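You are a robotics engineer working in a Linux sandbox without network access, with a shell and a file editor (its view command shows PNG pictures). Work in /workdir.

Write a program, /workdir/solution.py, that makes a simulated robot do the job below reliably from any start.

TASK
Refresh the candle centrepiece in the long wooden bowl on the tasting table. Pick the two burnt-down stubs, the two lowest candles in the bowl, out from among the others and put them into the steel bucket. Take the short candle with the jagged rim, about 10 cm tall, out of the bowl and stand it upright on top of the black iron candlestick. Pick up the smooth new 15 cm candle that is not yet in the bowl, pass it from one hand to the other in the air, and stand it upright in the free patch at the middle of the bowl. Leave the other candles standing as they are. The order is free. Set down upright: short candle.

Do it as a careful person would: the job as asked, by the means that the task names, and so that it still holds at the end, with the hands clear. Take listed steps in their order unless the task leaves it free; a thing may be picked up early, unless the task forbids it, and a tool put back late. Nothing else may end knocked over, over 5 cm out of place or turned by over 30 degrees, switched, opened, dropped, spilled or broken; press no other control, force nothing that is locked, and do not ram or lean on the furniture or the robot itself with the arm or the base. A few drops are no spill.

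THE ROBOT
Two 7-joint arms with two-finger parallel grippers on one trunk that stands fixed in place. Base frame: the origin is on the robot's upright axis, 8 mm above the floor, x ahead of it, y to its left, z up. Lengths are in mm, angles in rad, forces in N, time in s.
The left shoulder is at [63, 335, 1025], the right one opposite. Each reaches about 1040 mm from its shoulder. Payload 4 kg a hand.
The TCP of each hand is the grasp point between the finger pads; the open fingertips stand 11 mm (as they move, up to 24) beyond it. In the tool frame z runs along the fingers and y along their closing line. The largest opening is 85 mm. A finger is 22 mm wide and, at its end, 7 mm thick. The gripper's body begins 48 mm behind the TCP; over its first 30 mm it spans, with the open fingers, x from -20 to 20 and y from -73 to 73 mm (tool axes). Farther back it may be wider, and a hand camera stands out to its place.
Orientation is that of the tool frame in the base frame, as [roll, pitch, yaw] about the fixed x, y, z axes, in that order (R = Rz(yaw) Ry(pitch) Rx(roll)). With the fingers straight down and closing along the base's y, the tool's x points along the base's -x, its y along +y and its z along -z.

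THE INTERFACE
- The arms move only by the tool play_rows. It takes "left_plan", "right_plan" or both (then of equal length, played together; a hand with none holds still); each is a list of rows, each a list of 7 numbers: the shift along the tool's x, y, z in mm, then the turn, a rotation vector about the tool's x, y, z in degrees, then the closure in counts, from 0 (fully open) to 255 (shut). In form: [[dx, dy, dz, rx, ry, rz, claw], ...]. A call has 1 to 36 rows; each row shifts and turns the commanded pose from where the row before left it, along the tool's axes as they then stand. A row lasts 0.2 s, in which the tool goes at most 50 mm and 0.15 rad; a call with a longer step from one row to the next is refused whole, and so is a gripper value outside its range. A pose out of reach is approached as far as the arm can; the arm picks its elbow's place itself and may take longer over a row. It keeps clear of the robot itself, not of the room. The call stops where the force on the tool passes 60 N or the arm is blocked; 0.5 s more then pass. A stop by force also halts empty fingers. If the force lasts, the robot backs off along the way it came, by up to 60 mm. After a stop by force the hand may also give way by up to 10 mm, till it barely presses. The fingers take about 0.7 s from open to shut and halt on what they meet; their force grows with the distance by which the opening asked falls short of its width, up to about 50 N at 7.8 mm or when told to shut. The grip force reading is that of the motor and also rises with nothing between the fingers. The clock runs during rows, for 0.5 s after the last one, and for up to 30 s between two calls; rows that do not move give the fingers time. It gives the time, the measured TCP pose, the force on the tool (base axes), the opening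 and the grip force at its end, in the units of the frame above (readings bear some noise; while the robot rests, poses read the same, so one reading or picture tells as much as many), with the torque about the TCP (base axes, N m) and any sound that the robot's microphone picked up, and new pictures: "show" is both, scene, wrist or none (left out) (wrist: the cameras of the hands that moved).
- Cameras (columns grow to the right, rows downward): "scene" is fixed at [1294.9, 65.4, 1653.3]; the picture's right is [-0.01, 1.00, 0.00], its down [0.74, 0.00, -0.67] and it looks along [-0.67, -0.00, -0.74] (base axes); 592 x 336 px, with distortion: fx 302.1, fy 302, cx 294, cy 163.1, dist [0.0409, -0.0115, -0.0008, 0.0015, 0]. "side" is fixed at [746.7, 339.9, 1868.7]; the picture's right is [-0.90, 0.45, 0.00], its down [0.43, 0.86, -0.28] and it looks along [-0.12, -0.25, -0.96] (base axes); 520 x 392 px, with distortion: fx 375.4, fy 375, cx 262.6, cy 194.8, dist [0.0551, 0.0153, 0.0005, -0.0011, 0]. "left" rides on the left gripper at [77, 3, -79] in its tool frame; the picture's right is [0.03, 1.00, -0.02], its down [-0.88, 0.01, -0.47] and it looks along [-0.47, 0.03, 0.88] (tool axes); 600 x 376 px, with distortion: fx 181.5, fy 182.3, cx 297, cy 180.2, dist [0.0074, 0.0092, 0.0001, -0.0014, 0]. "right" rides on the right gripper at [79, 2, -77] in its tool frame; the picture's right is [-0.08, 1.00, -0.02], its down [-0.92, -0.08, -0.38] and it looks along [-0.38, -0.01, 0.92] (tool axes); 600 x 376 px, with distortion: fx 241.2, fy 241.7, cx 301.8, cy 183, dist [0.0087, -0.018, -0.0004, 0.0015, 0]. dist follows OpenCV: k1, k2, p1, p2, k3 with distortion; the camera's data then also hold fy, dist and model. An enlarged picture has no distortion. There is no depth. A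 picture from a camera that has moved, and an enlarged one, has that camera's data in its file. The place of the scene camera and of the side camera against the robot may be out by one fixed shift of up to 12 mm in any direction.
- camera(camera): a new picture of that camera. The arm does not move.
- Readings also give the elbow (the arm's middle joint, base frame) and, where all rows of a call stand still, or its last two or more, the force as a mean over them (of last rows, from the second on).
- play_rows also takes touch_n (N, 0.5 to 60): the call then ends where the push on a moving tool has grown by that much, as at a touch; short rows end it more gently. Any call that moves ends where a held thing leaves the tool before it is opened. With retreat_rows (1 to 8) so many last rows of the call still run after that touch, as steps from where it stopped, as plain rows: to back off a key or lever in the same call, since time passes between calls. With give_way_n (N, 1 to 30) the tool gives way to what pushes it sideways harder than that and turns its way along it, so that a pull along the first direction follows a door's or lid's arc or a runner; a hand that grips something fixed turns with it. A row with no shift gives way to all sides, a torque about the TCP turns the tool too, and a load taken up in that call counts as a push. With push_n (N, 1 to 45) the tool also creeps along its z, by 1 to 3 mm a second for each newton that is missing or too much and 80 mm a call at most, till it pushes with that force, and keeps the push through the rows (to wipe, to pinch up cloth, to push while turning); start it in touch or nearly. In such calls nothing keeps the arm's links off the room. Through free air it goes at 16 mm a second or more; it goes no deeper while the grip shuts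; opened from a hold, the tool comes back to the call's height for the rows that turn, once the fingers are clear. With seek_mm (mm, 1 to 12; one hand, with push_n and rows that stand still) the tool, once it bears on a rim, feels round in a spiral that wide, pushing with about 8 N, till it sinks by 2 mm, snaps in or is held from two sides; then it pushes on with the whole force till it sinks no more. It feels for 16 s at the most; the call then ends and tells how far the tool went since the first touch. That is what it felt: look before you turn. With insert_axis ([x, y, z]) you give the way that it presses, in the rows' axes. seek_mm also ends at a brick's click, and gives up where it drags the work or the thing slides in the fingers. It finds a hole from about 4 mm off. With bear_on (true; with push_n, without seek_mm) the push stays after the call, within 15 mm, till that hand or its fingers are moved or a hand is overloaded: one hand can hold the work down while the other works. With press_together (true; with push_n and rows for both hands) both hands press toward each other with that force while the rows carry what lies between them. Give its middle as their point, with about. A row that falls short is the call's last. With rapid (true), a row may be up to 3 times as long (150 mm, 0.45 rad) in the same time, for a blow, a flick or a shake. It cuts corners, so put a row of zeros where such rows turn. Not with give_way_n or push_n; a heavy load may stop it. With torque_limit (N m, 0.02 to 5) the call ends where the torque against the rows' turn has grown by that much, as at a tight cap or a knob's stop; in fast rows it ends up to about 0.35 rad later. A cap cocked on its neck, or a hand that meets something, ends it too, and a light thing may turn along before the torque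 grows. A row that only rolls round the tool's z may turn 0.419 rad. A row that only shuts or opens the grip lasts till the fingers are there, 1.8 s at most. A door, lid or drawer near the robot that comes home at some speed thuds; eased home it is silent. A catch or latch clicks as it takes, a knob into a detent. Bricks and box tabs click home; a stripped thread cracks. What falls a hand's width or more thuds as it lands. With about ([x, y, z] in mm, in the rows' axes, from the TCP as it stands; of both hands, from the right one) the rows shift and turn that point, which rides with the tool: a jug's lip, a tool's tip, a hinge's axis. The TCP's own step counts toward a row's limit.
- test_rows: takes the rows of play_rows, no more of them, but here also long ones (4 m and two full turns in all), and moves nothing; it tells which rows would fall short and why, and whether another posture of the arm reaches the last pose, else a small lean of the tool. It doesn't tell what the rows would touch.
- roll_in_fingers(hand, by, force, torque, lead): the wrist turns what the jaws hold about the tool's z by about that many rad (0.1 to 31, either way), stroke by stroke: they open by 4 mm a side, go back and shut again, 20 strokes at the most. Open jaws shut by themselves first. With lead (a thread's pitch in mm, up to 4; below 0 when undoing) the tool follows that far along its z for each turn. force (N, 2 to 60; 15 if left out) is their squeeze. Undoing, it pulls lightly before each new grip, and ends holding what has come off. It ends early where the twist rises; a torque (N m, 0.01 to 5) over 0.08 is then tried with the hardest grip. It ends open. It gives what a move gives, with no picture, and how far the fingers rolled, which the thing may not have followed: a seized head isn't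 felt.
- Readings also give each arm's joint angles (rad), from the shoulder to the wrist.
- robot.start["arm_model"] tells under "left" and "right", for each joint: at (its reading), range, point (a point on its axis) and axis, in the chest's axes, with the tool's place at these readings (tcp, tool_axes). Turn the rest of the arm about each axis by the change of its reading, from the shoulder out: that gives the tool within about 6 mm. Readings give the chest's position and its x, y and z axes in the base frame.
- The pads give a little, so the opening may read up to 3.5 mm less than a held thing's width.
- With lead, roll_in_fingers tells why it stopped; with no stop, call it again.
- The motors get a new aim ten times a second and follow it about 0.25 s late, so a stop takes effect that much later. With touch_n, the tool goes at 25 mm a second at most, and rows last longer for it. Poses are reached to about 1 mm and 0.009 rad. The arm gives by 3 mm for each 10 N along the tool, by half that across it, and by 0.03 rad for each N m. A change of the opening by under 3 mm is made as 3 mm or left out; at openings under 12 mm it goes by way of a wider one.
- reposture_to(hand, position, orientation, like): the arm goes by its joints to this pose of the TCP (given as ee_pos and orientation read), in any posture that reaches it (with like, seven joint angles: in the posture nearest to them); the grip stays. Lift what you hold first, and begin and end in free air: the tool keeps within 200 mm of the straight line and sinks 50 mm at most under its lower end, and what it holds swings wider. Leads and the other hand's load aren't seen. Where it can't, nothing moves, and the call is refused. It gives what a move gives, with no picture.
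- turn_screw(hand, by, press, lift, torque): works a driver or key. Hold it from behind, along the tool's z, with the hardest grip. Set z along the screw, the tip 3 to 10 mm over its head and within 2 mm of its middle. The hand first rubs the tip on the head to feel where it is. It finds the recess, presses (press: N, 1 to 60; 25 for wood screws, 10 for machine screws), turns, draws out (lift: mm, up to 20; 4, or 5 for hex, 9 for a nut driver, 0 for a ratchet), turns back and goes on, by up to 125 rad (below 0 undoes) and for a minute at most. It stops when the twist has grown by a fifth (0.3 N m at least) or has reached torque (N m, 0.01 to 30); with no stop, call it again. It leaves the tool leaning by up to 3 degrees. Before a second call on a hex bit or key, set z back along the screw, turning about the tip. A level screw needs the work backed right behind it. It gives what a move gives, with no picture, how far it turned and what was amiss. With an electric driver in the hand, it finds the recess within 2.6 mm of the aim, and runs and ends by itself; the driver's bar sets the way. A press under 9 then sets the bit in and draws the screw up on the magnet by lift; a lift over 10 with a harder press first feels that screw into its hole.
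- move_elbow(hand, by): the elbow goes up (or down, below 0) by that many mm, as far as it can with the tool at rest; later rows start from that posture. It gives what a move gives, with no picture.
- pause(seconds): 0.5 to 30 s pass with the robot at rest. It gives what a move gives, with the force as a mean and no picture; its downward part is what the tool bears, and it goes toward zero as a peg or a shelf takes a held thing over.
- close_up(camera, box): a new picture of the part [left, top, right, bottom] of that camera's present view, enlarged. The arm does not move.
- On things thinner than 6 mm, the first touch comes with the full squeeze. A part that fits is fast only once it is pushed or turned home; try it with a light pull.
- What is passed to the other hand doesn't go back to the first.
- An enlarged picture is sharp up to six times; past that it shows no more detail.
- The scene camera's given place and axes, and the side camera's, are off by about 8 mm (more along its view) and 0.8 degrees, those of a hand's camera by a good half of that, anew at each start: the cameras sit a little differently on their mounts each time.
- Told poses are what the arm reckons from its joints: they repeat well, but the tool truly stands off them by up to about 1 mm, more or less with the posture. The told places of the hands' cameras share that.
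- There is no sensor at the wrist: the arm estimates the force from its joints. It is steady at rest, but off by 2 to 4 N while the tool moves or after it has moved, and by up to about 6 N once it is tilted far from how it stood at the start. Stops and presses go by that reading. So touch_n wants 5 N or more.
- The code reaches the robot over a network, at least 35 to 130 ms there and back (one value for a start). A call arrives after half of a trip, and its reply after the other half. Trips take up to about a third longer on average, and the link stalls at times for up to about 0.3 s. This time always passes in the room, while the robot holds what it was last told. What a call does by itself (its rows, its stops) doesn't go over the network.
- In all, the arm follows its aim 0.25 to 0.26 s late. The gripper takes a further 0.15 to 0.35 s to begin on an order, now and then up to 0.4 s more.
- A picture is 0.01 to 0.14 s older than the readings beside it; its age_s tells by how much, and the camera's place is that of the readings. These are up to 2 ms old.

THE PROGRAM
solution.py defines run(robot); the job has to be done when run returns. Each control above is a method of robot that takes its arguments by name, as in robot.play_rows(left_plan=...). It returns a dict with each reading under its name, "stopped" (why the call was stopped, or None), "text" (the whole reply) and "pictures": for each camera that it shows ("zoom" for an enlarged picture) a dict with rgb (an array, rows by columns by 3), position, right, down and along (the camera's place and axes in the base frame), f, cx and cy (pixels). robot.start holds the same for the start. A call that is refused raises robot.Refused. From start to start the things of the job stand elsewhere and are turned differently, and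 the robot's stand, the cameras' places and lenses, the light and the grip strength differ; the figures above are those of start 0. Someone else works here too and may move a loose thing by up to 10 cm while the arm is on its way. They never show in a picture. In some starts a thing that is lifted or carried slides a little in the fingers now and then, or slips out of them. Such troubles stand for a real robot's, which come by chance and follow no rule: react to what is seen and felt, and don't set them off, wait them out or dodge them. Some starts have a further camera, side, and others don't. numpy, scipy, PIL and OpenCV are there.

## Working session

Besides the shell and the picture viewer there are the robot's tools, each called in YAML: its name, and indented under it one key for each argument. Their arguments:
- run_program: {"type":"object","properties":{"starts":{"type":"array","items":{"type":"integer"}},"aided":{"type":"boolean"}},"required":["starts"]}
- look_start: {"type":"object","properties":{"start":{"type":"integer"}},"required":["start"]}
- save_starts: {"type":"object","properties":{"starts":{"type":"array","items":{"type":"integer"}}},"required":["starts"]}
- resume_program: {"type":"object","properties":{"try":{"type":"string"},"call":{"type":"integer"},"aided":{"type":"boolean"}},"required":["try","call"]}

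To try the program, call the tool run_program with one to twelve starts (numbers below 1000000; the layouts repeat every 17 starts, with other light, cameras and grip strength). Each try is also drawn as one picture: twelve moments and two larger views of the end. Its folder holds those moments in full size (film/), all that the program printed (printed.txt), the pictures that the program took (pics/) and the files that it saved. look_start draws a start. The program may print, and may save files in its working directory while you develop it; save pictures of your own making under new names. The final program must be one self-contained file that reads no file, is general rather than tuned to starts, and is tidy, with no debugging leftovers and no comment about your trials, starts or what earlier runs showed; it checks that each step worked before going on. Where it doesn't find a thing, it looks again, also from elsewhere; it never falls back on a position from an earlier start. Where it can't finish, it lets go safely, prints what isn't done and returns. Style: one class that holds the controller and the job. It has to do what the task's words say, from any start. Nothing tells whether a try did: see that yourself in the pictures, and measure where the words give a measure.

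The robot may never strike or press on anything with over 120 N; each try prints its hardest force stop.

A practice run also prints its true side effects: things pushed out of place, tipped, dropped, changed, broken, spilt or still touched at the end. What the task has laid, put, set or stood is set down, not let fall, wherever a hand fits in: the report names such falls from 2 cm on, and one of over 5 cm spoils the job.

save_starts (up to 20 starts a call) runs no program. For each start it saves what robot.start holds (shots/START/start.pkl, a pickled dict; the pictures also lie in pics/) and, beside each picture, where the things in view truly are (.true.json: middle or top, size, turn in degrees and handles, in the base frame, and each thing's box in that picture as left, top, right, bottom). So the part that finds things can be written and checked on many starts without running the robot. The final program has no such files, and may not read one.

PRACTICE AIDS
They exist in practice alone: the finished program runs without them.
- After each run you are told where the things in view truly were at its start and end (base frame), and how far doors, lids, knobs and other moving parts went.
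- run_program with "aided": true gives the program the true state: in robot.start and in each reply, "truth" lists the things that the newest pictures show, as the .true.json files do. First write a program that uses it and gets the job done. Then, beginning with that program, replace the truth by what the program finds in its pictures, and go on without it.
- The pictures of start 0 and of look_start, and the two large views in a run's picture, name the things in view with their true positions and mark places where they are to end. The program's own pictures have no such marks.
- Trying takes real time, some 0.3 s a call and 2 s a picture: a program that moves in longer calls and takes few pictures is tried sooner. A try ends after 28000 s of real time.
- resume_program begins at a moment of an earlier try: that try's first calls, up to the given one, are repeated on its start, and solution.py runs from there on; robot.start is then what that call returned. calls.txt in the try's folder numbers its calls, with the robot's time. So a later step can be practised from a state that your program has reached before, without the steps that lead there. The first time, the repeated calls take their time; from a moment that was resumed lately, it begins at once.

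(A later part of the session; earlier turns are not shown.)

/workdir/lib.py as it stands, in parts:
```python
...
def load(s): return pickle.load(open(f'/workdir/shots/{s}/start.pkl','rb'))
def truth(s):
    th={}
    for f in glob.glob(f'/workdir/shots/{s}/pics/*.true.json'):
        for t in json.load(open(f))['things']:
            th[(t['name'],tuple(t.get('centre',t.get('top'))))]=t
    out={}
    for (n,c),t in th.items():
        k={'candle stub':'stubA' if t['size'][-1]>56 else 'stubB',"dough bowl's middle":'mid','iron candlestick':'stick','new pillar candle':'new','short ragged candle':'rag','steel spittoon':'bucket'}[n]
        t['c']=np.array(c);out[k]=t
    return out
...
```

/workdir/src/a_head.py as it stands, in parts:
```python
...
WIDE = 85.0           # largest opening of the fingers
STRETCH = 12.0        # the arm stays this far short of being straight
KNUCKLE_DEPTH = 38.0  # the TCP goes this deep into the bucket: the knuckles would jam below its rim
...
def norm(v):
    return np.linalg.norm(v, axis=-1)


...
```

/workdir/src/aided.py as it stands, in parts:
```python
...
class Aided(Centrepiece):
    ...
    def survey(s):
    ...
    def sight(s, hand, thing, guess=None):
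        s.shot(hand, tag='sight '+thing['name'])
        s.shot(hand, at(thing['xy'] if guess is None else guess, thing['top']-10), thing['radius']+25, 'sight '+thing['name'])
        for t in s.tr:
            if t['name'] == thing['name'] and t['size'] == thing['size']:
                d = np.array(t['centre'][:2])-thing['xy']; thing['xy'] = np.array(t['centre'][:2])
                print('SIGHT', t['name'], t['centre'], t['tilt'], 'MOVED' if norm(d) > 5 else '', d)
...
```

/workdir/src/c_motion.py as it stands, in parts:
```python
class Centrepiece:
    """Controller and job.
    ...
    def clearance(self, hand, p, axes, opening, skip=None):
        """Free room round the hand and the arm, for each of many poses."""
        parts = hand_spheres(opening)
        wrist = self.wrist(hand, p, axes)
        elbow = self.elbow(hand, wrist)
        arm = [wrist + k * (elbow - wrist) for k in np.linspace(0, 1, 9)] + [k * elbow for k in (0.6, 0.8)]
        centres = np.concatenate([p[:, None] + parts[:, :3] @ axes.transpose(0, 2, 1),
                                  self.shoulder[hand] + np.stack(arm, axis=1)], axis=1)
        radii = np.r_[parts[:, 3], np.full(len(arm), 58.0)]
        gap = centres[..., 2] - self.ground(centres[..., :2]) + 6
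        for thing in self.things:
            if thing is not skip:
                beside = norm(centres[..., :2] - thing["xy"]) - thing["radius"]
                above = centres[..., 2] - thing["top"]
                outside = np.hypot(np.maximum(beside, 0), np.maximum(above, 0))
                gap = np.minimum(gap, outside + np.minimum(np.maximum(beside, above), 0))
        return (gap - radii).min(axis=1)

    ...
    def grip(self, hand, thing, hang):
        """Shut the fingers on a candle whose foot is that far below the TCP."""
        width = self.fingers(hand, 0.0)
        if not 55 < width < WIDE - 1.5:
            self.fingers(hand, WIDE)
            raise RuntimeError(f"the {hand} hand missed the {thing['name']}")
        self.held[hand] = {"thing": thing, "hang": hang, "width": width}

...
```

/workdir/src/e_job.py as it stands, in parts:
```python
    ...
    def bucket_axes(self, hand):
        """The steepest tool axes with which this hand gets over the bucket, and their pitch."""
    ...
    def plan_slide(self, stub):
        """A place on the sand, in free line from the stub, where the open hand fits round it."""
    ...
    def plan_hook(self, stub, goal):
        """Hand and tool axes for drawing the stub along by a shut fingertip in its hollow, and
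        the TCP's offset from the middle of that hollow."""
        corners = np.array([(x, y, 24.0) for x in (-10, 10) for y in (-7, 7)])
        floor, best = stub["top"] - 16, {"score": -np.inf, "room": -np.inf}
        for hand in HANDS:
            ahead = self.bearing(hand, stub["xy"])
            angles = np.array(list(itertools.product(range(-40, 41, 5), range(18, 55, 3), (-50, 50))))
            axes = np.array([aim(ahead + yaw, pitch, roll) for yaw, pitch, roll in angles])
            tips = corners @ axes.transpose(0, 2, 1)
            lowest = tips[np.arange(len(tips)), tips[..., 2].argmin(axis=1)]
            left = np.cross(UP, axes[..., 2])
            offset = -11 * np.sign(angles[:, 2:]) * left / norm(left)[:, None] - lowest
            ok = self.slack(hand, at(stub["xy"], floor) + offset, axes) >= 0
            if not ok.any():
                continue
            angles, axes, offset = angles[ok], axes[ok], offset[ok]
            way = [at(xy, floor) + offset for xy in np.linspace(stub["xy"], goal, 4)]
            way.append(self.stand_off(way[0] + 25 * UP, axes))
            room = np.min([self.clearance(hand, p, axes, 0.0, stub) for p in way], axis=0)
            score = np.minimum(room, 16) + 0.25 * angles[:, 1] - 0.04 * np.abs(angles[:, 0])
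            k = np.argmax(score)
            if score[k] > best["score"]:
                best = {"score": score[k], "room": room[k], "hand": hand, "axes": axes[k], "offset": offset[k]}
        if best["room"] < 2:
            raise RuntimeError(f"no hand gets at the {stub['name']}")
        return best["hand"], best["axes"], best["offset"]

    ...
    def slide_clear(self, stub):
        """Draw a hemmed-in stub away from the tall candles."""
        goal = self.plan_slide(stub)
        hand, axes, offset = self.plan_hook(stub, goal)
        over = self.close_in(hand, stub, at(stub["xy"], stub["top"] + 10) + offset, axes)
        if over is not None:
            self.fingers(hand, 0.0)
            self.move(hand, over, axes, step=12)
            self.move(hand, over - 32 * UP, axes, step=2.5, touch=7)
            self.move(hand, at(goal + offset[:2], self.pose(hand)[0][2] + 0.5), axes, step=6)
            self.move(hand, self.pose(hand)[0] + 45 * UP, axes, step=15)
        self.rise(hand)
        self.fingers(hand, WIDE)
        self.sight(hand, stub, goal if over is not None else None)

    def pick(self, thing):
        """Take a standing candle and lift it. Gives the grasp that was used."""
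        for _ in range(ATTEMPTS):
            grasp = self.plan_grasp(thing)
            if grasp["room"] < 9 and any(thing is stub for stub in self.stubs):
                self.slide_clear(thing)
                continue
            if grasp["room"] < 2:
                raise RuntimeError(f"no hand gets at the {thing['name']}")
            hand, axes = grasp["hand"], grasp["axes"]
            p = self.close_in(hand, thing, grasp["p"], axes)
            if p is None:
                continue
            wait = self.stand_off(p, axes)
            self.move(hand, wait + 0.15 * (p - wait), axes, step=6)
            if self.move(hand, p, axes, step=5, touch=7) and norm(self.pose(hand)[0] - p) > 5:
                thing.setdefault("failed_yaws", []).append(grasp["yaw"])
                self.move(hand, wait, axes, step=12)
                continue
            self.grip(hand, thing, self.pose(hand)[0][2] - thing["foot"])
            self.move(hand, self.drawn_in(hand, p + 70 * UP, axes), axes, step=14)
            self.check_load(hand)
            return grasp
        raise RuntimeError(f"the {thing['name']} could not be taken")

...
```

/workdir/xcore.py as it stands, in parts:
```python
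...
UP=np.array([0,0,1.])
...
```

```bash
cd /workdir; cat > t4.py <<'E'
import sys,time
from lib import load,json,glob
exec(open('src/a_head.py').read()+open('src/c_motion.py').read()+open('src/e_job.py').read().replace('if best["room"] < 2:\n            raise RuntimeError(f"no hand gets at the {stub','print("hookroom",round(best["room"],1),end=" ")\n        if 0:\n            raise RuntimeError(f"no hand gets at the {stub')+open('src/aided.py').read())
class Rb: pass
class Off(Aided):
    def swing(s,*a):pass
    def move(s,*a):pass
    def shot(s,*a,**k):pass
    def plan_grasp(s,*a,**k): return Centrepiece.plan_grasp(s,*a,**k)
STRETCH=float(sys.argv[1])
f=lambda g:f"{g['hand'][0]} r{g['room']:.0f} y{g['yaw']:.0f} p{g['pitch']}" if 'hand' in g else 'none'
for s in range(17):
    r=Rb();r.start=load(s);th={}
    for fn in glob.glob(f'shots/{s}/pics/*.true.json'):
        for t in json.load(open(fn))['things']: th[(t['name'],tuple(t['size']))]=t
    r.start['truth']=list(th.values());j=Off(r);j.survey()
    A,B=sorted(j.stubs,key=lambda t:-t['top'])
    print(s,'A',f(j.plan_grasp(A)),end=' | ');j.things=[t for t in j.things if t is not A]
    print('B',f(j.plan_grasp(B)),end=' | ');t=time.time();goal=j.plan_slide(B)
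    try: h=Centrepiece.plan_hook(j,B,goal);print(h[0][0],(goal-B['xy']).round(),'y',round(np.degrees(np.arctan2(h[1][1,2],h[1][0,2]))),'p',round(np.degrees(np.arcsin(-h[1][2,2]))),end=' | ')
    except KeyError: pass
    B['xy']=goal;g=j.plan_grasp(B);print('B',f(g),j.bucket_axes(g['hand'])[1],end=' | ');j.things=[t for t in j.things if t is not B]
    print('new',f(j.plan_grasp(j.new)),'| rag',f(j.plan_grasp(j.ragged)),round(time.time()-t,1))
E
python3 t4.py 12
```

```text
0 A l r32 y-20 p58 | B l r-0 y-34 p26 | hookroom 21.0 l [-80.  67.] y -18 p 42 | B l r30 y-7 p58 89 | new l r94 y-42 p46 | rag l r42 y-9 p24 0.2
1 A l r17 y6 p42 | B r r-28 y-0 p26 | hookroom 9.1 r [-93.  49.] y 6 p 33 | B l r14 y10 p38 89 | new l r88 y-47 p46 | rag l r37 y-16 p27 0.3
2 A l r25 y26 p54 | B l r-3 y-29 p38 | hookroom 20.8 l [-93.  49.] y -13 p 42 | B l r27 y9 p58 89 | new l r93 y-38 p46 | rag l r37 y-5 p27 0.2
3 A l r22 y7 p42 | B r r-39 y4 p26 | hookroom -3.0 r [-101.   29.] y 6 p 30 | B l r25 y-23 p46 89 | new l r90 y-45 p46 | rag l r37 y-15 p27 0.3
4 A l r21 y15 p46 | B l r-12 y-31 p26 | hookroom 10.1 l [-93.  49.] y -28 p 30 | B l r22 y-10 p50 89 | new l r98 y-46 p46 | rag l r47 y-15 p27 0.2
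5 A l r31 y14 p50 | B l r-4 y-24 p30 | hookroom 14.9 l [-101.   29.] y -16 p 33 | B l r27 y-20 p58 89 | new l r91 y-40 p46 | rag l r42 y-13 p24 0.2
6 A l r18 y-22 p50 | B r r-7 y-20 p30 | hookroom 18.5 r [-101.   29.] y -8 p 39 | B l r21 y-28 p46 89 | new l r85 y-52 p46 | rag r r45 y33 p24 0.4
7 A l r16 y-3 p58 | B l r-5 y-15 p34 | hookroom 15.5 l [-101.   29.] y -9 p 36 | B l r16 y-7 p54 89 | new l r98 y-44 p46 | rag l r45 y-12 p27 0.2
8 A l r21 y8 p58 | B l r-7 y-27 p34 | hookroom 20.0 l [-101.   29.] y -8 p 45 | B l r20 y-9 p54 89 | new l r109 y-25 p46 | rag l r43 y-6 p27 0.2
9 A r r17 y2 p58 | B r r-4 y-21 p38 | hookroom 19.2 r [-101.   29.] y -6 p 45 | B r r23 y-19 p58 85 | new l r35 y-58 p22 | rag r r40 y-21 p24 0.3
10 A l r20 y-12 p42 | B r r-18 y-23 p34 | hookroom 16.0 r [-93.  49.] y -11 p 42 | B l r26 y-29 p42 89 | new l r79 y-52 p46 | rag l r40 y-22 p27 0.3
11 A l r24 y21 p58 | B l r-3 y-13 p42 | hookroom 19.9 l [-101.   29.] y -8 p 45 | B l r22 y-8 p58 89 | new l r94 y-38 p46 | rag l r43 y-9 p27 0.3
12 A l r13 y-8 p38 | B r r-18 y-24 p30 | hookroom 16.0 r [-101.   29.] y -17 p 36 | B l r20 y-39 p38 89 | new l r81 y-51 p46 | rag l r39 y-19 p27 0.3
13 A l r16 y6 p58 | B l r-9 y-32 p38 | hookroom 21.5 l [-93.  49.] y -16 p 42 | B l r16 y-7 p58 89 | new l r102 y-41 p46 | rag l r39 y-12 p24 0.2
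14 A l r39 y-11 p58 | B l r2 y-29 p30 | hookroom 29.3 l [-93.  49.] y -13 p 51 | B l r31 y-11 p58 89 | new l r95 y-37 p46 | rag l r42 y-4 p27 0.3
15 A l r19 y-18 p46 | B r r-14 y-15 p30 | hookroom 19.4 r [-101.   29.] y -7 p 39 | B l r24 y-27 p50 89 | new l r95 y-51 p46 | rag l r40 y-19 p24 0.3
16 A r r22 y2 p58 | B r r-5 y-22 p30 | hookroom 17.8 r [-93.  49.] y -4 p 42 | B r r30 y-10 p58 75 | new l r86 y-54 p46 | rag r r40 y31 p27 0.3
```

```bash
cd /workdir; python3 - <<'E'
s=open('src/e_job.py').read()
s=s.replace("range(-40, 41, 5), range(18, 55, 3), (-50, 50))","range(-39, 40, 3), range(18, 55, 3), (-65, -45, 45, 65))")
s=s.replace("""            offset = -11 * np.sign(angles[:, 2:]) * left / norm(left)[:, None] - lowest
""","""            left /= norm(left)[:, None]
            offset = -13 * np.sign(angles[:, 2:]) * left - 4 * np.cross(left, UP) - lowest
""")
open('src/e_job.py','w').write(s)
s=open('src/c_motion.py').read()
s=s.replace("np.full(len(arm), 58.0)","np.linspace(48, 62, len(arm))")
open('src/c_motion.py','w').write(s)
E
for k in 12 9 6; do python3 t4.py $k | sed -n '2p;4p;5p' | cut -c1-150; done
```

```text
1 A l r17 y6 p42 | B r r-28 y-0 p26 | hookroom 6.8 r [-93.  49.] y 4 p 33 | B l r14 y10 p38 89 | new l r88 y-47 p46 | rag l r37 y-16 p27 0.3
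3 A l r22 y7 p42 | B r r-39 y4 p26 | hookroom 10.4 l [-101.   29.] y -25 p 21 | B l r25 y-23 p46 89 | new l r90 y-45 p46 | rag l r37 y-15 p27 0.3
4 A l r21 y15 p46 | B l r-12 y-31 p26 | hookroom 15.9 l [-93.  49.] y -20 p 33 | B l r22 y-10 p50 89 | new l r98 y-46 p46 | rag l r42 y-15 p24 0.3
1 A l r17 y6 p42 | B r r-22 y-4 p26 | hookroom 8.1 r [-93.  49.] y 7 p 36 | B l r14 y10 p38 89 | new l r88 y-47 p46 | rag l r37 y-16 p27 0.3
3 A l r22 y7 p42 | B r r-35 y-0 p26 | hookroom 10.4 l [-101.   29.] y -25 p 21 | B l r25 y-23 p46 89 | new l r90 y-45 p46 | rag l r37 y-15 p27 0.3
4 A l r21 y15 p46 | B l r-12 y-31 p26 | hookroom 15.9 l [-93.  49.] y -20 p 33 | B l r22 y-10 p50 89 | new l r98 y-46 p46 | rag l r42 y-15 p24 0.3
1 A l r19 y10 p42 | B r r-22 y-4 p26 | hookroom 8.1 r [-93.  49.] y 7 p 36 | B l r14 y10 p38 89 | new l r88 y-47 p46 | rag l r37 y-16 p27 0.4
3 A l r20 y3 p46 | B r r-35 y-0 p26 | hookroom 11.1 l [-101.   29.] y -22 p 24 | B l r25 y-23 p50 89 | new l r90 y-45 p46 | rag l r37 y-15 p27 0.4
4 A l r21 y15 p46 | B l r-12 y-31 p26 | hookroom 15.9 l [-93.  49.] y -20 p 33 | B l r22 y-10 p50 89 | new l r98 y-46 p46 | rag l r42 y-15 p24 0.4
```

```bash
cd /workdir; python3 - <<'E'
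s=open('src/e_job.py').read()
s=s.replace("""            self.move(hand, over, axes, step=12)
            self.move(hand, over - 32""","""            self.move(hand, over, axes, step=12)
            was = stub["xy"]
            self.sight(hand, stub)
            if norm(stub["xy"] - was) > 6:
                over = None
        if over is not None:
            self.move(hand, over - 32""")
s=s.replace("""            self.grip(hand, thing, self.pose""","""            was = thing["xy"]
            self.sight(hand, thing)
            if norm(thing["xy"] - was) > 8:
                self.move(hand, wait, axes, step=12)
                continue
            self.grip(hand, thing, self.pose""")
open('src/e_job.py','w').write(s)
E
sed -i 's/^STRETCH = 12.0/STRETCH = 10.0/' src/a_head.py
cat src/a_head.py src/c_motion.py src/e_job.py src/aided.py > solution.py
cat > lg.sh <<'E'
for d in "$@"; do echo "== $d"; grep -E "^[A-Z]|STOP" $d/printed.txt | grep -v "SIGHT.* [01]  \[" | grep -v ^PLAN | sed -e 's/ q \[[^]]*\] [0-9]* / /;s/stopped in row//;s/(.* hand): the force on the tool changed.*//' -e "s/, /,/g;s/'//g;s/\.0\b//g;s/  */ /g" | cut -c1-150; done
E
```

```text
(no output)
```

run_program:
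  starts: [0,1,2,3,8,9,12,16]
  aided: true

```text
start 0: the program ran to its end; ended at 290 s after 186 calls; force stops 0; side effects: none; picture: runs/009_start0/film.png
truly, at the start (base frame, mm): candle stub middle [895.0, 85.0, 827.0], turned 178.0 degrees; steel spittoon middle [615.0, 355.0, 828.0], turned 163.0 degrees; candle stub middle [972.0, 42.0, 823.0], turned 167.0 degrees; short ragged candle middle [971.0, 183.0, 849.0], turned 51.0 degrees; iron candlestick middle [595.0, 112.0, 853.0], turned 174.0 degrees; new pillar candle middle [600.0, -148.0, 827.0], turned 171.0 degrees; dough bowl's middle top [932.0, -197.0, 797.0], turned 178.0 degrees
truly, at the end (base frame, mm): candle stub middle [607.0, 354.0, 786.0], turned -159.0 degrees; steel spittoon middle [615.0, 355.0, 828.0], turned 163.0 degrees; candle stub middle [591.0, 356.0, 838.0], turned -168.0 degrees; short ragged candle middle [597.0, 113.0, 1007.0], turned 40.0 degrees; iron candlestick middle [595.0, 112.0, 853.0], turned 174.0 degrees; new pillar candle middle [933.0, -185.0, 872.0], turned 103.0 degrees; dough bowl's middle top [932.0, -197.0, 797.0], turned 178.0 degrees
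play l 273.4 [590.3, 113.7, 1046.1] o 73.4 F [2.1, -3.1, -0.5] q [0.3, 0.3, -0.1, 2.3, -0.1, -0.6, 0.1] 1430   
play l 277.1 [590.7, 113.4, 1019.2] o 73.4 F [2.6, -2.3, 1.0] q [0.3, 0.4, -0.1, 2.3, -0.1, -0.7, 0.1] 1420 T STOP stopped in row 15 (left hand): the force on the tool changed by as much as was asked; the commanded pose now lies on the row's line, as far along as t 
play l 278.6 [590.5, 113.4, 1019.3] o 85.0 F [2.3, -2.8, 1.1] q [0.3, 0.4, -0.1, 2.3, -0.1, -0.7, 0.1] 1420   
play l 281.6 [523.1, 141.7, 1051.6] o 85.0 F [3.0, -3.7, 0.7] q [0.2, 0.1, -0.2, 2.5, -0.0, -0.6, 0.0] 1442   
play l 283.9 [523.1, 141.4, 1159.5] o 85.0 F [2.0, -2.5, 0.7] q [0.3, -0.1, -0.1, 2.2, 0.3, -0.1, -0.2] 1442   
play l 286.3 [410.5, 186.8, 1159.1] o 85.0 F [2.0, -3.0, 0.5] q [0.7, -0.4, 0.2, 2.1, 0.2, 0.7, -0.2] 1416   
SIGHT short ragged candle [597.0, 113.0, 1007.0] 0  [2. 1.]
repo l 290.4 [499.7, 640.6, 1291.7] o 85.0 F [0.8, -0.9, -1.0] q [-0.6, 0.1, 0.1, 1.2, -0.0, 1.1, 0.0] 1444   
DONE

start 1: the program ran to its end; ended at 300 s after 188 calls; force stops 0; side effects: none; picture: runs/009_start1/film.png
truly, at the start (base frame, mm): candle stub middle [907.0, -14.0, 844.0], turned 178.0 degrees; steel spittoon middle [623.0, 274.0, 845.0], turned -165.0 degrees; candle stub middle [1007.0, -63.0, 840.0], turned -141.0 degrees; short ragged candle middle [946.0, 78.0, 866.0], turned 71.0 degrees; iron candlestick middle [614.0, -16.0, 870.0], turned 179.0 degrees; new pillar candle middle [628.0, -276.0, 843.0], turned -179.0 degrees; dough bowl's middle top [971.0, -308.0, 813.0], turned -179.0 degrees
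truly, at the end (base frame, mm): candle stub middle [605.0, 276.0, 802.0], turned -173.0 degrees; steel spittoon middle [622.0, 274.0, 845.0], turned -165.0 degrees; candle stub middle [600.0, 277.0, 859.0], turned -152.0 degrees; short ragged candle middle [615.0, -16.0, 1024.0], turned 56.0 degrees; iron candlestick middle [614.0, -16.0, 870.0], turned 179.0 degrees; new pillar candle middle [972.0, -294.0, 889.0], turned 110.0 degrees; dough bowl's middle top [971.0, -308.0, 813.0], turned -179.0 degrees
9   
play l 283.4 [609.9, -13.2, 1062.9] o 78.4 F [-0.3, 0.1, -3.0] q [0.7, 0.4, 0.2, 2.0, 0.2, -0.3, -0.2] 1420   
play l 286.9 [610.3, -13.0, 1034.5] o 78.4 F [-0.6, 1.5, -1.9] q [0.7, 0.4, 0.2, 2.0, 0.2, -0.4, -0.2] 1411 T STOP stopped in row 15 (left hand): the force on the tool changed by as much as was asked; the commanded pose now lies on the row's line, as far along as t 
play l 288.4 [610.3, -13.0, 1034.4] o 85.2 F [-1.1, 1.4, -0.9] q [0.7, 0.4, 0.2, 2.0, 0.2, -0.4, -0.2] 1411   
play l 291.3 [549.2, 25.0, 1071.0] o 85.2 F [1.3, -1.4, -0.5] q [0.7, 0.2, 0.2, 2.2, 0.1, -0.3, -0.1] 1436   
play l 293.7 [549.4, 24.9, 1176.9] o 85.2 F [0.2, 1.8, -1.8] q [0.5, 0.0, -0.1, 2.0, 0.1, 0.0, -0.1] 1444   
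play l 296.1 [444.7, 89.2, 1177.1] o 85.2 F [0.4, -1.0, -1.1] q [0.4, -0.2, -0.1, 1.9, -0.1, 0.7, 0.1] 1438   
SIGHT short ragged candle [615.0, -16.0, 1024.0] 0  [1. 0.]
repo l 299.7 [500.1, 640.6, 1307.3] o 85.2 F [-0.1, 0.2, 0.4] q [-0.6, 0.1, 0.1, 1.1, -0.0, 1.2, 0.0] 1443   
DONE

start 2: the program ran to its end; ended at 292 s after 186 calls; force stops 0; side effects: none; picture: runs/009_start2/film.png
truly, at the start (base frame, mm): candle stub middle [900.0, 175.0, 833.0], turned 135.0 degrees; steel spittoon middle [591.0, 385.0, 834.0], turned -177.0 degrees; candle stub middle [987.0, 112.0, 829.0], turned 120.0 degrees; short ragged candle middle [940.0, 260.0, 855.0], turned 134.0 degrees; iron candlestick middle [608.0, 148.0, 859.0], turned -171.0 degrees; new pillar candle middle [629.0, -109.0, 833.0], turned -155.0 degrees; dough bowl's middle top [978.0, -127.0, 803.0], turned -174.0 degrees
truly, at the end (base frame, mm): candle stub middle [579.0, 388.0, 792.0], turned 110.0 degrees; steel spittoon middle [591.0, 385.0, 834.0], turned -177.0 degrees; candle stub middle [583.0, 383.0, 844.0], turned 125.0 degrees; short ragged candle middle [609.0, 149.0, 1013.0], turned 118.0 degrees; iron candlestick middle [608.0, 148.0, 859.0], turned -171.0 degrees; new pillar candle middle [979.0, -117.0, 878.0], turned 134.0 degrees; dough bowl's middle top [978.0, -127.0, 803.0], turned -174.0 degrees
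  
play l 275.4 [603.1, 149.7, 1051.3] o 75.2 F [1.5, -0.7, -2.6] q [0.4, 0.2, 0.1, 2.2, 0.1, -0.4, -0.1] 1434   
play l 279.0 [603.5, 149.1, 1025.0] o 75.2 F [2.2, 0.9, -1.7] q [0.4, 0.3, 0.1, 2.3, 0.0, -0.5, -0.1] 1427 T STOP stopped in row 15 (left hand): the force on the tool changed by as much as was asked; the commanded pose now lies on the row's line, as far along as t 
play l 280.6 [603.5, 149.0, 1025.0] o 85.3 F [2.7, 0.8, -1.1] q [0.4, 0.3, 0.1, 2.3, 0.0, -0.5, -0.1] 1427   
play l 283.5 [534.8, 172.5, 1061.4] o 85.3 F [2.4, -0.8, -1.2] q [0.4, 0.1, 0.1, 2.4, 0.0, -0.4, -0.0] 1444   
play l 285.9 [535.3, 172.9, 1164.6] o 85.3 F [2.6, -0.4, -2.4] q [0.3, -0.1, 0.0, 2.2, -0.0, 0.0, 0.0] 1441   
play l 288.4 [419.4, 211.1, 1164.9] o 85.3 F [1.7, -0.6, -1.4] q [0.3, -0.4, 0.0, 2.0, -0.0, 0.7, 0.0] 1416   
SIGHT short ragged candle [609.0, 149.0, 1013.0] 0  [1. 1.]
repo l 291.7 [500.0, 640.7, 1298.0] o 85.3 F [2.7, -2.8, -2.3] q [-0.6, 0.1, 0.0, 1.2, -0.0, 1.2, 0.0] 1443   
DONE

start 3: the program ran to its end; ended at 292 s after 186 calls; force stops 0; side effects: none; picture: runs/009_start3/film.png
truly, at the start (base frame, mm): candle stub middle [918.0, 2.0, 829.0], turned -163.0 degrees; steel spittoon middle [600.0, 250.0, 830.0], turned -164.0 degrees; candle stub middle [1013.0, -60.0, 825.0], turned 165.0 degrees; short ragged candle middle [968.0, 90.0, 852.0], turned 95.0 degrees; iron candlestick middle [611.0, -2.0, 856.0], turned 171.0 degrees; new pillar candle middle [645.0, -264.0, 829.0], turned -177.0 degrees; dough bowl's middle top [968.0, -298.0, 799.0], turned -178.0 degrees
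truly, at the end (base frame, mm): candle stub middle [585.0, 253.0, 788.0], turned -178.0 degrees; steel spittoon middle [599.0, 251.0, 830.0], turned -164.0 degrees; candle stub middle [573.0, 259.0, 840.0], turned -175.0 degrees; short ragged candle middle [613.0, -2.0, 1009.0], turned 81.0 degrees; iron candlestick middle [611.0, -2.0, 856.0], turned 171.0 degrees; new pillar candle middle [967.0, -284.0, 874.0], turned 112.0 degrees; dough bowl's middle top [968.0, -298.0, 799.0], turned -178.0 degrees
-0.0] 1429   
play l 275.0 [607.0, 0.6, 1048.2] o 78.1 F [-0.7, 2.8, -3.4] q [0.6, 0.4, 0.0, 2.0, 0.0, -0.4, -0.0] 1418   
play l 278.6 [607.0, 0.4, 1019.9] o 78.1 F [0.4, 0.4, 0.0] q [0.5, 0.4, 0.0, 2.1, 0.0, -0.4, -0.0] 1409 T STOP stopped in row 15 (left hand): the force on the tool changed by as much as was asked; the commanded pose now lies on the row's line, as far along as t 
play l 280.2 [607.0, 0.3, 1019.9] o 85.1 F [0.1, 0.4, -0.7] q [0.6, 0.4, 0.0, 2.1, 0.0, -0.4, -0.0] 1409   
play l 283.2 [545.7, 38.0, 1056.2] o 85.1 F [0.8, 1.3, -1.2] q [0.5, 0.2, -0.0, 2.2, 0.0, -0.4, -0.0] 1435   
play l 285.5 [545.1, 37.5, 1162.3] o 85.1 F [-0.7, 1.3, -1.3] q [0.4, 0.0, -0.1, 2.0, 0.1, -0.0, -0.1] 1445   
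play l 287.9 [439.5, 99.6, 1161.0] o 85.1 F [-0.1, 0.6, -2.2] q [0.4, -0.2, -0.1, 2.0, -0.1, 0.6, 0.0] 1436   
SIGHT short ragged candle [613.0, -2.0, 1009.0] 0  [2. 0.]
repo l 291.6 [499.8, 640.3, 1293.8] o 85.1 F [0.1, 1.0, 0.6] q [-0.6, 0.1, 0.1, 1.2, -0.0, 1.2, 0.0] 1443   
DONE

start 8: the program ran to its end; ended at 226 s after 145 calls; force stops 0; side effects: spare candle is still touched; picture: runs/009_start8/film.png
truly, at the start (base frame, mm): candle stub middle [893.0, 334.0, 833.0], turned -159.0 degrees; steel spittoon middle [588.0, 568.0, 834.0], turned 176.0 degrees; candle stub middle [1004.0, 282.0, 829.0], turned -124.0 degrees; short ragged candle middle [937.0, 427.0, 855.0], turned 138.0 degrees; iron candlestick middle [604.0, 326.0, 860.0], turned -172.0 degrees; new pillar candle middle [617.0, 67.0, 833.0], turned 164.0 degrees; dough bowl's middle top [966.0, 46.0, 803.0], turned -176.0 degrees
truly, at the end (base frame, mm): candle stub middle [573.0, 559.0, 792.0], turned -158.0 degrees; steel spittoon middle [588.0, 568.0, 834.0], turned 175.0 degrees; candle stub middle [562.0, 558.0, 845.0], turned -90.0 degrees; short ragged candle middle [937.0, 427.0, 855.0], turned 138.0 degrees; iron candlestick middle [604.0, 326.0, 860.0], turned -172.0 degrees; new pillar candle middle [959.0, 56.0, 883.0], turned 92.0 degrees; dough bowl's middle top [967.0, 46.0, 803.0], turned -176.0 degrees; long wooden dough bowl middle [969.0, 6.0, 800.0], turned -176.0 degrees; tall thick candle middle [922.0, 193.0, 883.0], turned -176.0 degrees; tall pillar candle middle [1026.0, -69.0, 897.0], turned -176.0 degrees; tall dripped candle middle [1043.0, 192.0, 896.0], turned -176.0 degrees; short thick candle middle [973.0, -139.0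, 865.0], turned -176.0 degrees; tapestry table runner middle [997.0, -100.0, 759.0], its own corners [[1093.0, 1328.0, 759.0], [735.0, 1306.0, 759.0], [902.0, -1524.0, 759.0], [1260.0, -1503.0, 759.0]], 100% lying open; slim pillar candle middle [958.0, -282.0, 873.0], turned -176.0 degrees; tall ragged candle middle [1063.0, -343.0, 879.0], turned -176.0 degrees
play r 212.1 [620.0, 61.1, 1116.5] o 73.1 F [0.6, 1.8, 2.5] q [0.2, 0.5, -0.1, 1.8, 1.2, -0.7, -0.8] 1399   
play l 213.8 [620.0, 67.0, 1169.6] o 85.3 F [-0.8, -0.6, -0.8] q [0.2, 0.3, 0.1, 1.3, -0.7, 1.1, 1.1] 1420   
play l 216.8 [585.6, 127.8, 1240.7] o 85.3 F [-0.4, -0.2, -1.3] q [0.1, 0.3, 0.1, 1.2, -0.7, 1.3, 1.1] 1431   
LOAD new pillar candle [ 1.7  3.7 -1.5] 1 73.1
repo l 221.0 [500.1, 640.3, 1298.2] o 85.3 F [1.4, 0.5, 0.4] q [-0.5, 0.1, 0.1, 1.2, -0.0, 1.2, 0.0] 1444   
play r 225.5 [958.3, 56.7, 879.6] o 73.1 F [2.9, 1.3, 0.8] q [0.2, 1.4, -0.8, 0.5, 1.3, 0.4, -0.6] 1094  STOP stopped in row 15 (right hand): the arm was blocked; the commanded pose is now the measured one 
FAIL , in travel
    self.move(hand, over, axes)
    ~~~~~~~~~^^^^^^^^^^^^^^^^^^
  File "solution.py", line 201, in move
    raise RuntimeError(f"the {hand} arm was {stopped}")
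RuntimeError: the right arm was stopped in row 15 (right hand): the arm was blocked; the commanded pose is now the measured one

start 9: the program ran to its end; ended at 189 s after 130 calls; force stops 0; side effects: spare candle is still touched; picture: runs/009_start9/film.png
truly, at the start (base frame, mm): candle stub middle [912.0, -302.0, 836.0], turned 108.0 degrees; steel spittoon middle [650.0, 11.0, 837.0], turned -169.0 degrees; candle stub middle [1002.0, -351.0, 832.0], turned -140.0 degrees; short ragged candle middle [965.0, -219.0, 858.0], turned 144.0 degrees; iron candlestick middle [631.0, -268.0, 862.0], turned -179.0 degrees; new pillar candle middle [589.0, -525.0, 836.0], turned 172.0 degrees; dough bowl's middle top [926.0, -596.0, 806.0], turned 175.0 degrees
truly, at the end (base frame, mm): candle stub middle [652.0, 10.0, 795.0], turned 134.0 degrees; steel spittoon middle [650.0, 11.0, 837.0], turned -169.0 degrees; candle stub middle [638.0, 11.0, 847.0], turned -68.0 degrees; short ragged candle middle [965.0, -219.0, 858.0], turned 144.0 degrees; iron candlestick middle [631.0, -268.0, 862.0], turned -179.0 degrees; new pillar candle middle [583.0, -519.0, 838.0], turned 172.0 degrees; dough bowl's middle top [926.0, -596.0, 806.0], turned 175.0 degrees; tall thick candle middle [904.0, -443.0, 886.0], turned 175.0 degrees; long wooden dough bowl middle [922.0, -635.0, 803.0], turned 175.0 degrees; short thick candle middle [904.0, -780.0, 868.0], turned 175.0 degrees; red damask chair middle [521.0, -308.0, 493.0], turned 91.0 degrees; tall pillar candle middle [967.0, -719.0, 900.0], turned 175.0 degrees; tapestry table runner middle [934.0, -744.0, 762.0], its own corners [[1248.0, 651.0, 762.0], [890.0, 685.0, 762.0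], [621.0, -2137.0, 762.0], [979.0, -2171.0, 762.0]], 100% lying open; tall dripped candle middle [1024.0, -463.0, 899.0], turned 175.0 degrees
-0.9, 1.0, 2.3, 0.4, -1.6] 1147   
SIGHT new pillar candle [589.0, -525.0, 836.0] 0  [0. 0.]
play l 180.0 [557.0, -473.5, 922.7] o 85.0 F [1.5, 2.4, -1.2] q [0.7, 1.3, -0.8, 0.9, 2.3, 0.4, -1.6] 1142   
play l 183.5 [587.5, -521.9, 888.3] o 85.0 F [1.7, -0.1, -0.8] q [0.9, 1.5, -0.8, 0.4, 1.6, 0.3, -0.8] 1067 T  
SIGHT new pillar candle [589.0, -525.0, 836.0] 0  [0. 0.]
play l 185.4 [587.4, -521.5, 887.2] o 73.5 F [1.1, 0.8, -0.8] q [0.9, 1.5, -0.8, 0.4, 1.6, 0.3, -0.8] 1065   
play l 188.7 [583.3, -517.3, 889.5] o 73.5 F [-0.1, 1.8, -2.1] q [0.9, 1.5, -0.9, 0.4, 1.5, 0.3, -0.6] 1073  STOP stopped in row 11 (left hand): the arm was blocked; the commanded pose is now the measured one 
FAIL 4)
    ~~~~~~~~~^^^^^^^^^^^^^^^^^^^^^^^^^^^^^^^^^^^^^^^^^^^^^^^^^^^^^^^^^^^^^
  File "solution.py", line 201, in move
    raise RuntimeError(f"the {hand} arm was {stopped}")
RuntimeError: the left arm was stopped in row 11 (left hand): the arm was blocked; the commanded pose is now the measured one

start 12: the program ran to its end; ended at 334 s after 214 calls; force stops 0; side effects: none; picture: runs/009_start12/film.png
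truly, at the start (base frame, mm): candle stub middle [895.0, -119.0, 830.0], turned -159.0 degrees; steel spittoon middle [640.0, 191.0, 831.0], turned -171.0 degrees; candle stub middle [990.0, -196.0, 826.0], turned 156.0 degrees; short ragged candle middle [950.0, -39.0, 852.0], turned 170.0 degrees; iron candlestick middle [604.0, -87.0, 856.0], turned 177.0 degrees; new pillar candle middle [596.0, -339.0, 829.0], turned -175.0 degrees; dough bowl's middle top [920.0, -424.0, 799.0], turned 175.0 degrees
truly, at the end (base frame, mm): candle stub middle [623.0, 188.0, 788.0], turned -131.0 degrees; steel spittoon middle [639.0, 191.0, 831.0], turned -171.0 degrees; candle stub middle [617.0, 189.0, 848.0], turned -160.0 degrees; short ragged candle middle [604.0, -89.0, 1010.0], turned 160.0 degrees; iron candlestick middle [604.0, -87.0, 856.0], turned 177.0 degrees; new pillar candle middle [922.0, -410.0, 875.0], turned 111.0 degrees; dough bowl's middle top [920.0, -424.0, 799.0], turned 175.0 degrees
play l 318.2 [599.6, -84.2, 1046.5] o 73.6 F [1.2, 0.2, -3.0] q [0.9, 0.4, 0.3, 1.9, 0.3, -0.3, -0.4] 1403   
play l 321.7 [599.9, -84.0, 1020.8] o 73.6 F [0.8, 0.4, -2.3] q [0.9, 0.5, 0.3, 1.9, 0.3, -0.4, -0.4] 1393 T STOP stopped in row 15 (left hand): the force on the tool changed by as much as was asked; the commanded pose now lies on the row's line, as far along as t 
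play l 323.3 [599.9, -84.0, 1020.8] o 84.8 F [0.4, 0.6, -0.2] q [0.9, 0.5, 0.3, 1.9, 0.3, -0.4, -0.4] 1393   
play l 326.2 [543.1, -40.0, 1057.5] o 84.8 F [1.4, -0.2, -0.8] q [0.9, 0.3, 0.4, 2.1, 0.3, -0.4, -0.3] 1427   
play l 328.6 [544.1, -40.1, 1161.3] o 84.8 F [0.5, 0.4, -0.5] q [0.5, 0.1, -0.1, 1.9, 0.5, 0.0, -0.5] 1441   
play l 331.1 [445.2, 33.5, 1161.1] o 84.8 F [-0.7, -0.4, -0.4] q [-0.2, -0.1, -0.7, 1.9, -0.2, 0.6, 0.2] 1443   
SIGHT short ragged candle [604.0, -89.0, 1010.0] 0  [ 0. -2.]
repo l 333.8 [499.4, 640.4, 1294.8] o 84.8 F [-0.7, 0.5, -0.5] q [-0.7, 0.1, -0.1, 1.2, -0.0, 1.2, 0.0] 1443   
DONE

start 16: the program ran to its end; ended at 184 s after 130 calls; force stops 0; side effects: spare candle is still touched; picture: runs/009_start16/film.png
truly, at the start (base frame, mm): candle stub middle [924.0, -175.0, 837.0], turned -162.0 degrees; steel spittoon middle [659.0, 112.0, 838.0], turned -179.0 degrees; candle stub middle [1003.0, -228.0, 833.0], turned -111.0 degrees; short ragged candle middle [982.0, -88.0, 859.0], turned 123.0 degrees; iron candlestick middle [614.0, -150.0, 863.0], turned -178.0 degrees; new pillar candle middle [604.0, -409.0, 837.0], turned -177.0 degrees; dough bowl's middle top [944.0, -473.0, 807.0], turned 177.0 degrees
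truly, at the end (base frame, mm): candle stub middle [660.0, 116.0, 796.0], turned -132.0 degrees; steel spittoon middle [656.0, 109.0, 838.0], turned -179.0 degrees; candle stub middle [654.0, 112.0, 849.0], turned -70.0 degrees; short ragged candle middle [982.0, -88.0, 859.0], turned 123.0 degrees; iron candlestick middle [614.0, -150.0, 863.0], turned -178.0 degrees; new pillar candle middle [595.0, -402.0, 839.0], turned -176.0 degrees; dough bowl's middle top [944.0, -473.0, 807.0], turned 177.0 degrees; tall thick candle middle [917.0, -321.0, 887.0], turned 177.0 degrees; long wooden dough bowl middle [942.0, -513.0, 804.0], turned 177.0 degrees; short thick candle middle [928.0, -658.0, 869.0], turned 177.0 degrees; red damask chair middle [530.0, -199.0, 494.0], turned 93.0 degrees; tall pillar candle middle [989.0, -595.0, 901.0], turned 177.0 degrees; tapestry table runner middle [957.0, -622.0, 763.0], its own corners [[1225.0, 784.0, 763.0], [866.0, 805.0, 763.0], [690.0, -2024.0, 763.0], [1049.0, -2046.0, 763.0]], 100% lying open; tall dripped candle middle [1038.0, -337.0, 900.0], turned 177.0 degrees
.1, -0.7, 0.9, 0.9, 0.7, -0.5] 1232   
SIGHT new pillar candle [604.0, -409.0, 837.0] 0  [0. 0.]
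play l 174.8 [576.8, -372.0, 945.9] o 85.0 F [0.8, 0.6, -0.3] q [0.7, 1.1, -0.7, 0.8, 0.9, 0.7, -0.4] 1223   
play l 178.5 [602.3, -407.7, 890.2] o 85.0 F [2.4, 2.3, 0.1] q [0.8, 1.3, -0.7, 0.6, 0.9, 0.7, -0.3] 1151 T  
SIGHT new pillar candle [604.0, -409.0, 837.0] 0  [0. 0.]
play l 180.4 [603.5, -407.5, 891.9] o 73.5 F [5.1, 0.4, 2.4] q [0.8, 1.3, -0.7, 0.6, 0.9, 0.7, -0.3] 1153   
play l 183.4 [597.9, -403.0, 893.8] o 73.5 F [1.2, 1.1, -4.2] q [0.8, 1.3, -0.7, 0.4, 0.8, 0.8, -0.2] 1142  STOP stopped in row 10 (left hand): the arm was blocked; the commanded pose is now the measured one 
FAIL 4)
    ~~~~~~~~~^^^^^^^^^^^^^^^^^^^^^^^^^^^^^^^^^^^^^^^^^^^^^^^^^^^^^^^^^^^^^
  File "solution.py", line 201, in move
    raise RuntimeError(f"the {hand} arm was {stopped}")
RuntimeError: the left arm was stopped in row 10 (left hand): the arm was blocked; the commanded pose is now the measured one
```

```bash
cd /workdir; bash lg.sh runs/009_*
```

```text
== runs/009_start0
LOAD candle stub [ 3.1 -0.9 -16.2] 0 74.2
HOOK left [-80.4 67.5] -17.523764530293295 42 [-8.3 22.7 23.9]
SIGHT candle stub [886,117,823] 0 MOVED [-86. 75.]
LOAD candle stub [ 7.9 0. -11.9] 0 73.1
LOAD new pillar candle [ 2.8 -2. -54.3] 0 73.4
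OFFER [-0.2 -0.8 -0.2] 0
OFFER [0. 0. 0.] 0
LOAD new pillar candle [ 0.9 1.8 -1.3] 0 73.4
play r 220.1 [931,-186.1,873.5] o 73.4 F [1.5,-1,1.2] T STOP 18 
LOAD short ragged candle [ 6.7 1.4 -12.1] 0 73.4
LOAD short ragged candle [ 7.1 0. -12.5] 0 73.4
play l 277.1 [590.7,113.4,1019.2] o 73.4 F [2.6,-2.3,1] T STOP 15 
DONE
== runs/009_start1
LOAD candle stub [ 7.4 -0.4 -16. ] 0 76
HOOK right [-92.7 49.3] 3.7470057674136634 33 [-18.5 13.9 23.2]
SIGHT candle stub [913,-13,840] 0 MOVED [-94. 50.]
LOAD candle stub [ 7.2 -1.4 -10.7] 0 78
LOAD new pillar candle [ 1.5 -2.9 -54.1] 0 73.6
OFFER [ 0.7 -1.5 -0.1] 1
OFFER [0. 0. 0.] 1
LOAD new pillar candle [ 1.5 3.5 -1.2] 1 73.2
play r 232.2 [967.6,-295.3,889.9] o 73.2 F [-0.9,-0.9,-1.5] T STOP 17 
LOAD short ragged candle [ 4.9 -2.4 -11.5] 1 78.4
LOAD short ragged candle [ 4. -3.5 -10.5] 1 78.4
play l 286.9 [610.3,-13,1034.5] o 78.4 F [-0.6,1.5,-1.9] T STOP 15 
DONE
== runs/009_start12
LOAD candle stub [ 7.2 0.5 -15. ] 0 74
HOOK right [-92.7 49.3] -15.789708267289507 39 [-10.2 22.7 23.3]
play r 102.6 [981.1,-173.8,865.1] o 0 F [2.5,-0.5,3.3] T STOP 13 
SIGHT candle stub [979,-178,826] 0 MOVED [-11. 18.]
HOOK right [-72.1 20.7] -2.597331384298197 45 [-11.8 15.7 25.5]
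SIGHT candle stub [902,-152,826] 0 MOVED [-77. 26.]
LOAD candle stub [ 5. -2.5 -11.4] 0 78.8
LOAD new pillar candle [ 2.7 -1. -53.7] 1 73.6
OFFER [0.5 1.3 0.1] 0
OFFER [0. 0. 0.] 0
LOAD new pillar candle [ 1.2 2.8 -0.5] 0 73.6
play r 256.6 [918.9,-411.3,875.4] o 73.6 F [-0.3,-1.2,0.2] T STOP 15 
SIGHT short ragged candle [923,-112,852] 0 MOVED [-27. -73.]
LOAD short ragged candle [ 5. -2.3 -11.1] 0 73.6
LOAD short ragged candle [ 4. -5. -11.3] 0 73.6
play l 321.7 [599.9,-84,1020.8] o 73.6 F [0.8,0.4,-2.3] T STOP 15 
DONE
== runs/009_start16
LOAD candle stub [ 4.5 0.9 -15.7] 0 73.8
HOOK right [-92.7 49.3] -2.820573021358032 42 [-13. 15.8 25. ]
SIGHT candle stub [915,-174,833] 0 MOVED [-88. 54.]
LOAD candle stub [ 3.9 1.1 -12.2] 0 76.6
play l 183.4 [597.9,-403,893.8] o 73.5 F [1.2,1.1,-4.2] STOP 10 (left hand): the arm was blocked; the commanded pose is now the measured one 
FAIL 4)
RuntimeError: the left arm was 10 (left hand): the arm was blocked; the commanded pose is now the measured one
== runs/009_start2
LOAD candle stub [ 4.9 1. -16.4] 0 77.8
HOOK left [-92.7 49.3] -13.236731149625099 45 [-8.8 21.7 24.4]
play l 100 [978.7,133.6,870.9] o 0 F [1,-1,-0.2] T STOP 12 
SIGHT candle stub [915,160,829] 0 MOVED [-72. 48.]
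LOAD candle stub [ 3.1 3.1 -12.5] 0 72.4
LOAD new pillar candle [ 2.2 -1.5 -55.2] 1 73.4
OFFER [-0.6 -0.4 0.2] 0
OFFER [0. 0. 0.] 0
LOAD new pillar candle [ 2.6 3.4 -1.4] 0 73.4
play r 222.3 [974.7,-116.6,878.9] o 73.4 F [0.9,-3,3] T STOP 15 
LOAD short ragged candle [ 5.8 2.7 -11.1] 1 75.2
LOAD short ragged candle [ 5.4 -0.3 -11.7] 1 75.2
play l 279 [603.5,149.1,1025] o 75.2 F [2.2,0.9,-1.7] T STOP 15 
DONE
== runs/009_start3
LOAD candle stub [ 6.8 1.9 -13.6] 0 73.9
HOOK left [-100.9 28.9] -25.256046346282417 21 [-13.5 23.1 19.8]
play l 101.4 [1000.6,-37.3,861.9] o 0 F [1.3,1.7,-0.2] T STOP 12 
SIGHT candle stub [917,-27,825] 0 MOVED [-96. 33.]
LOAD candle stub [ 5. -2.2 -11. ] 0 78.8
LOAD new pillar candle [ 3.4 -1.2 -54.7] 0 73.7
OFFER [ 0.6 0.7 -0.7] 0
OFFER [0. 0. 0.] 0
LOAD new pillar candle [ 0. 2.8 -0.2] 0 73.3
play r 222.6 [965.6,-285.6,874.3] o 73.3 F [-1.6,-1.8,-1.4] T STOP 16 
LOAD short ragged candle [ 5.9 0.3 -10.3] 0 78.1
LOAD short ragged candle [ 5.4 -1.4 -10.3] 0 78.1
play l 278.6 [607,0.4,1019.9] o 78.1 F [0.4,0.4,0] T STOP 15 
DONE
== runs/009_start8
LOAD candle stub [ 3. 0.6 -15.6] 0 73.9
HOOK left [-100.9 28.9] -5.886316805430642 45 [-10.9 16.3 25.5]
SIGHT candle stub [902,312,829] 0 MOVED [-102. 30.]
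LOAD candle stub [ 4.4 0.6 -11.2] 0 75.7
LOAD new pillar candle [ 3.5 -1. -53.6] 0 73.7
OFFER [ 0.9 -0.4 0.2] 0
OFFER [0. 0. 0.] 0
LOAD new pillar candle [ 1.7 3.7 -1.5] 1 73.1
play r 225.5 [958.3,56.7,879.6] o 73.1 F [2.9,1.3,0.8] STOP 15 (right hand): the arm was blocked; the commanded pose is now the measured one 
FAIL ,in travel
RuntimeError: the right arm was 15 (right hand): the arm was blocked; the commanded pose is now the measured one
== runs/009_start9
LOAD candle stub [ 4.2 -2.2 -15. ] 0 77.3
HOOK right [-100.9 28.9] -4.276947403096614 45 [-11.3 16. 25.5]
SIGHT candle stub [911,-317,832] 0 MOVED [-91. 34.]
LOAD candle stub [ 5.4 -0.5 -10.7] 0 76.6
play l 188.7 [583.3,-517.3,889.5] o 73.5 F [-0.1,1.8,-2.1] STOP 11 (left hand): the arm was blocked; the commanded pose is now the measured one 
FAIL 4)
RuntimeError: the left arm was 11 (left hand): the arm was blocked; the commanded pose is now the measured one
```

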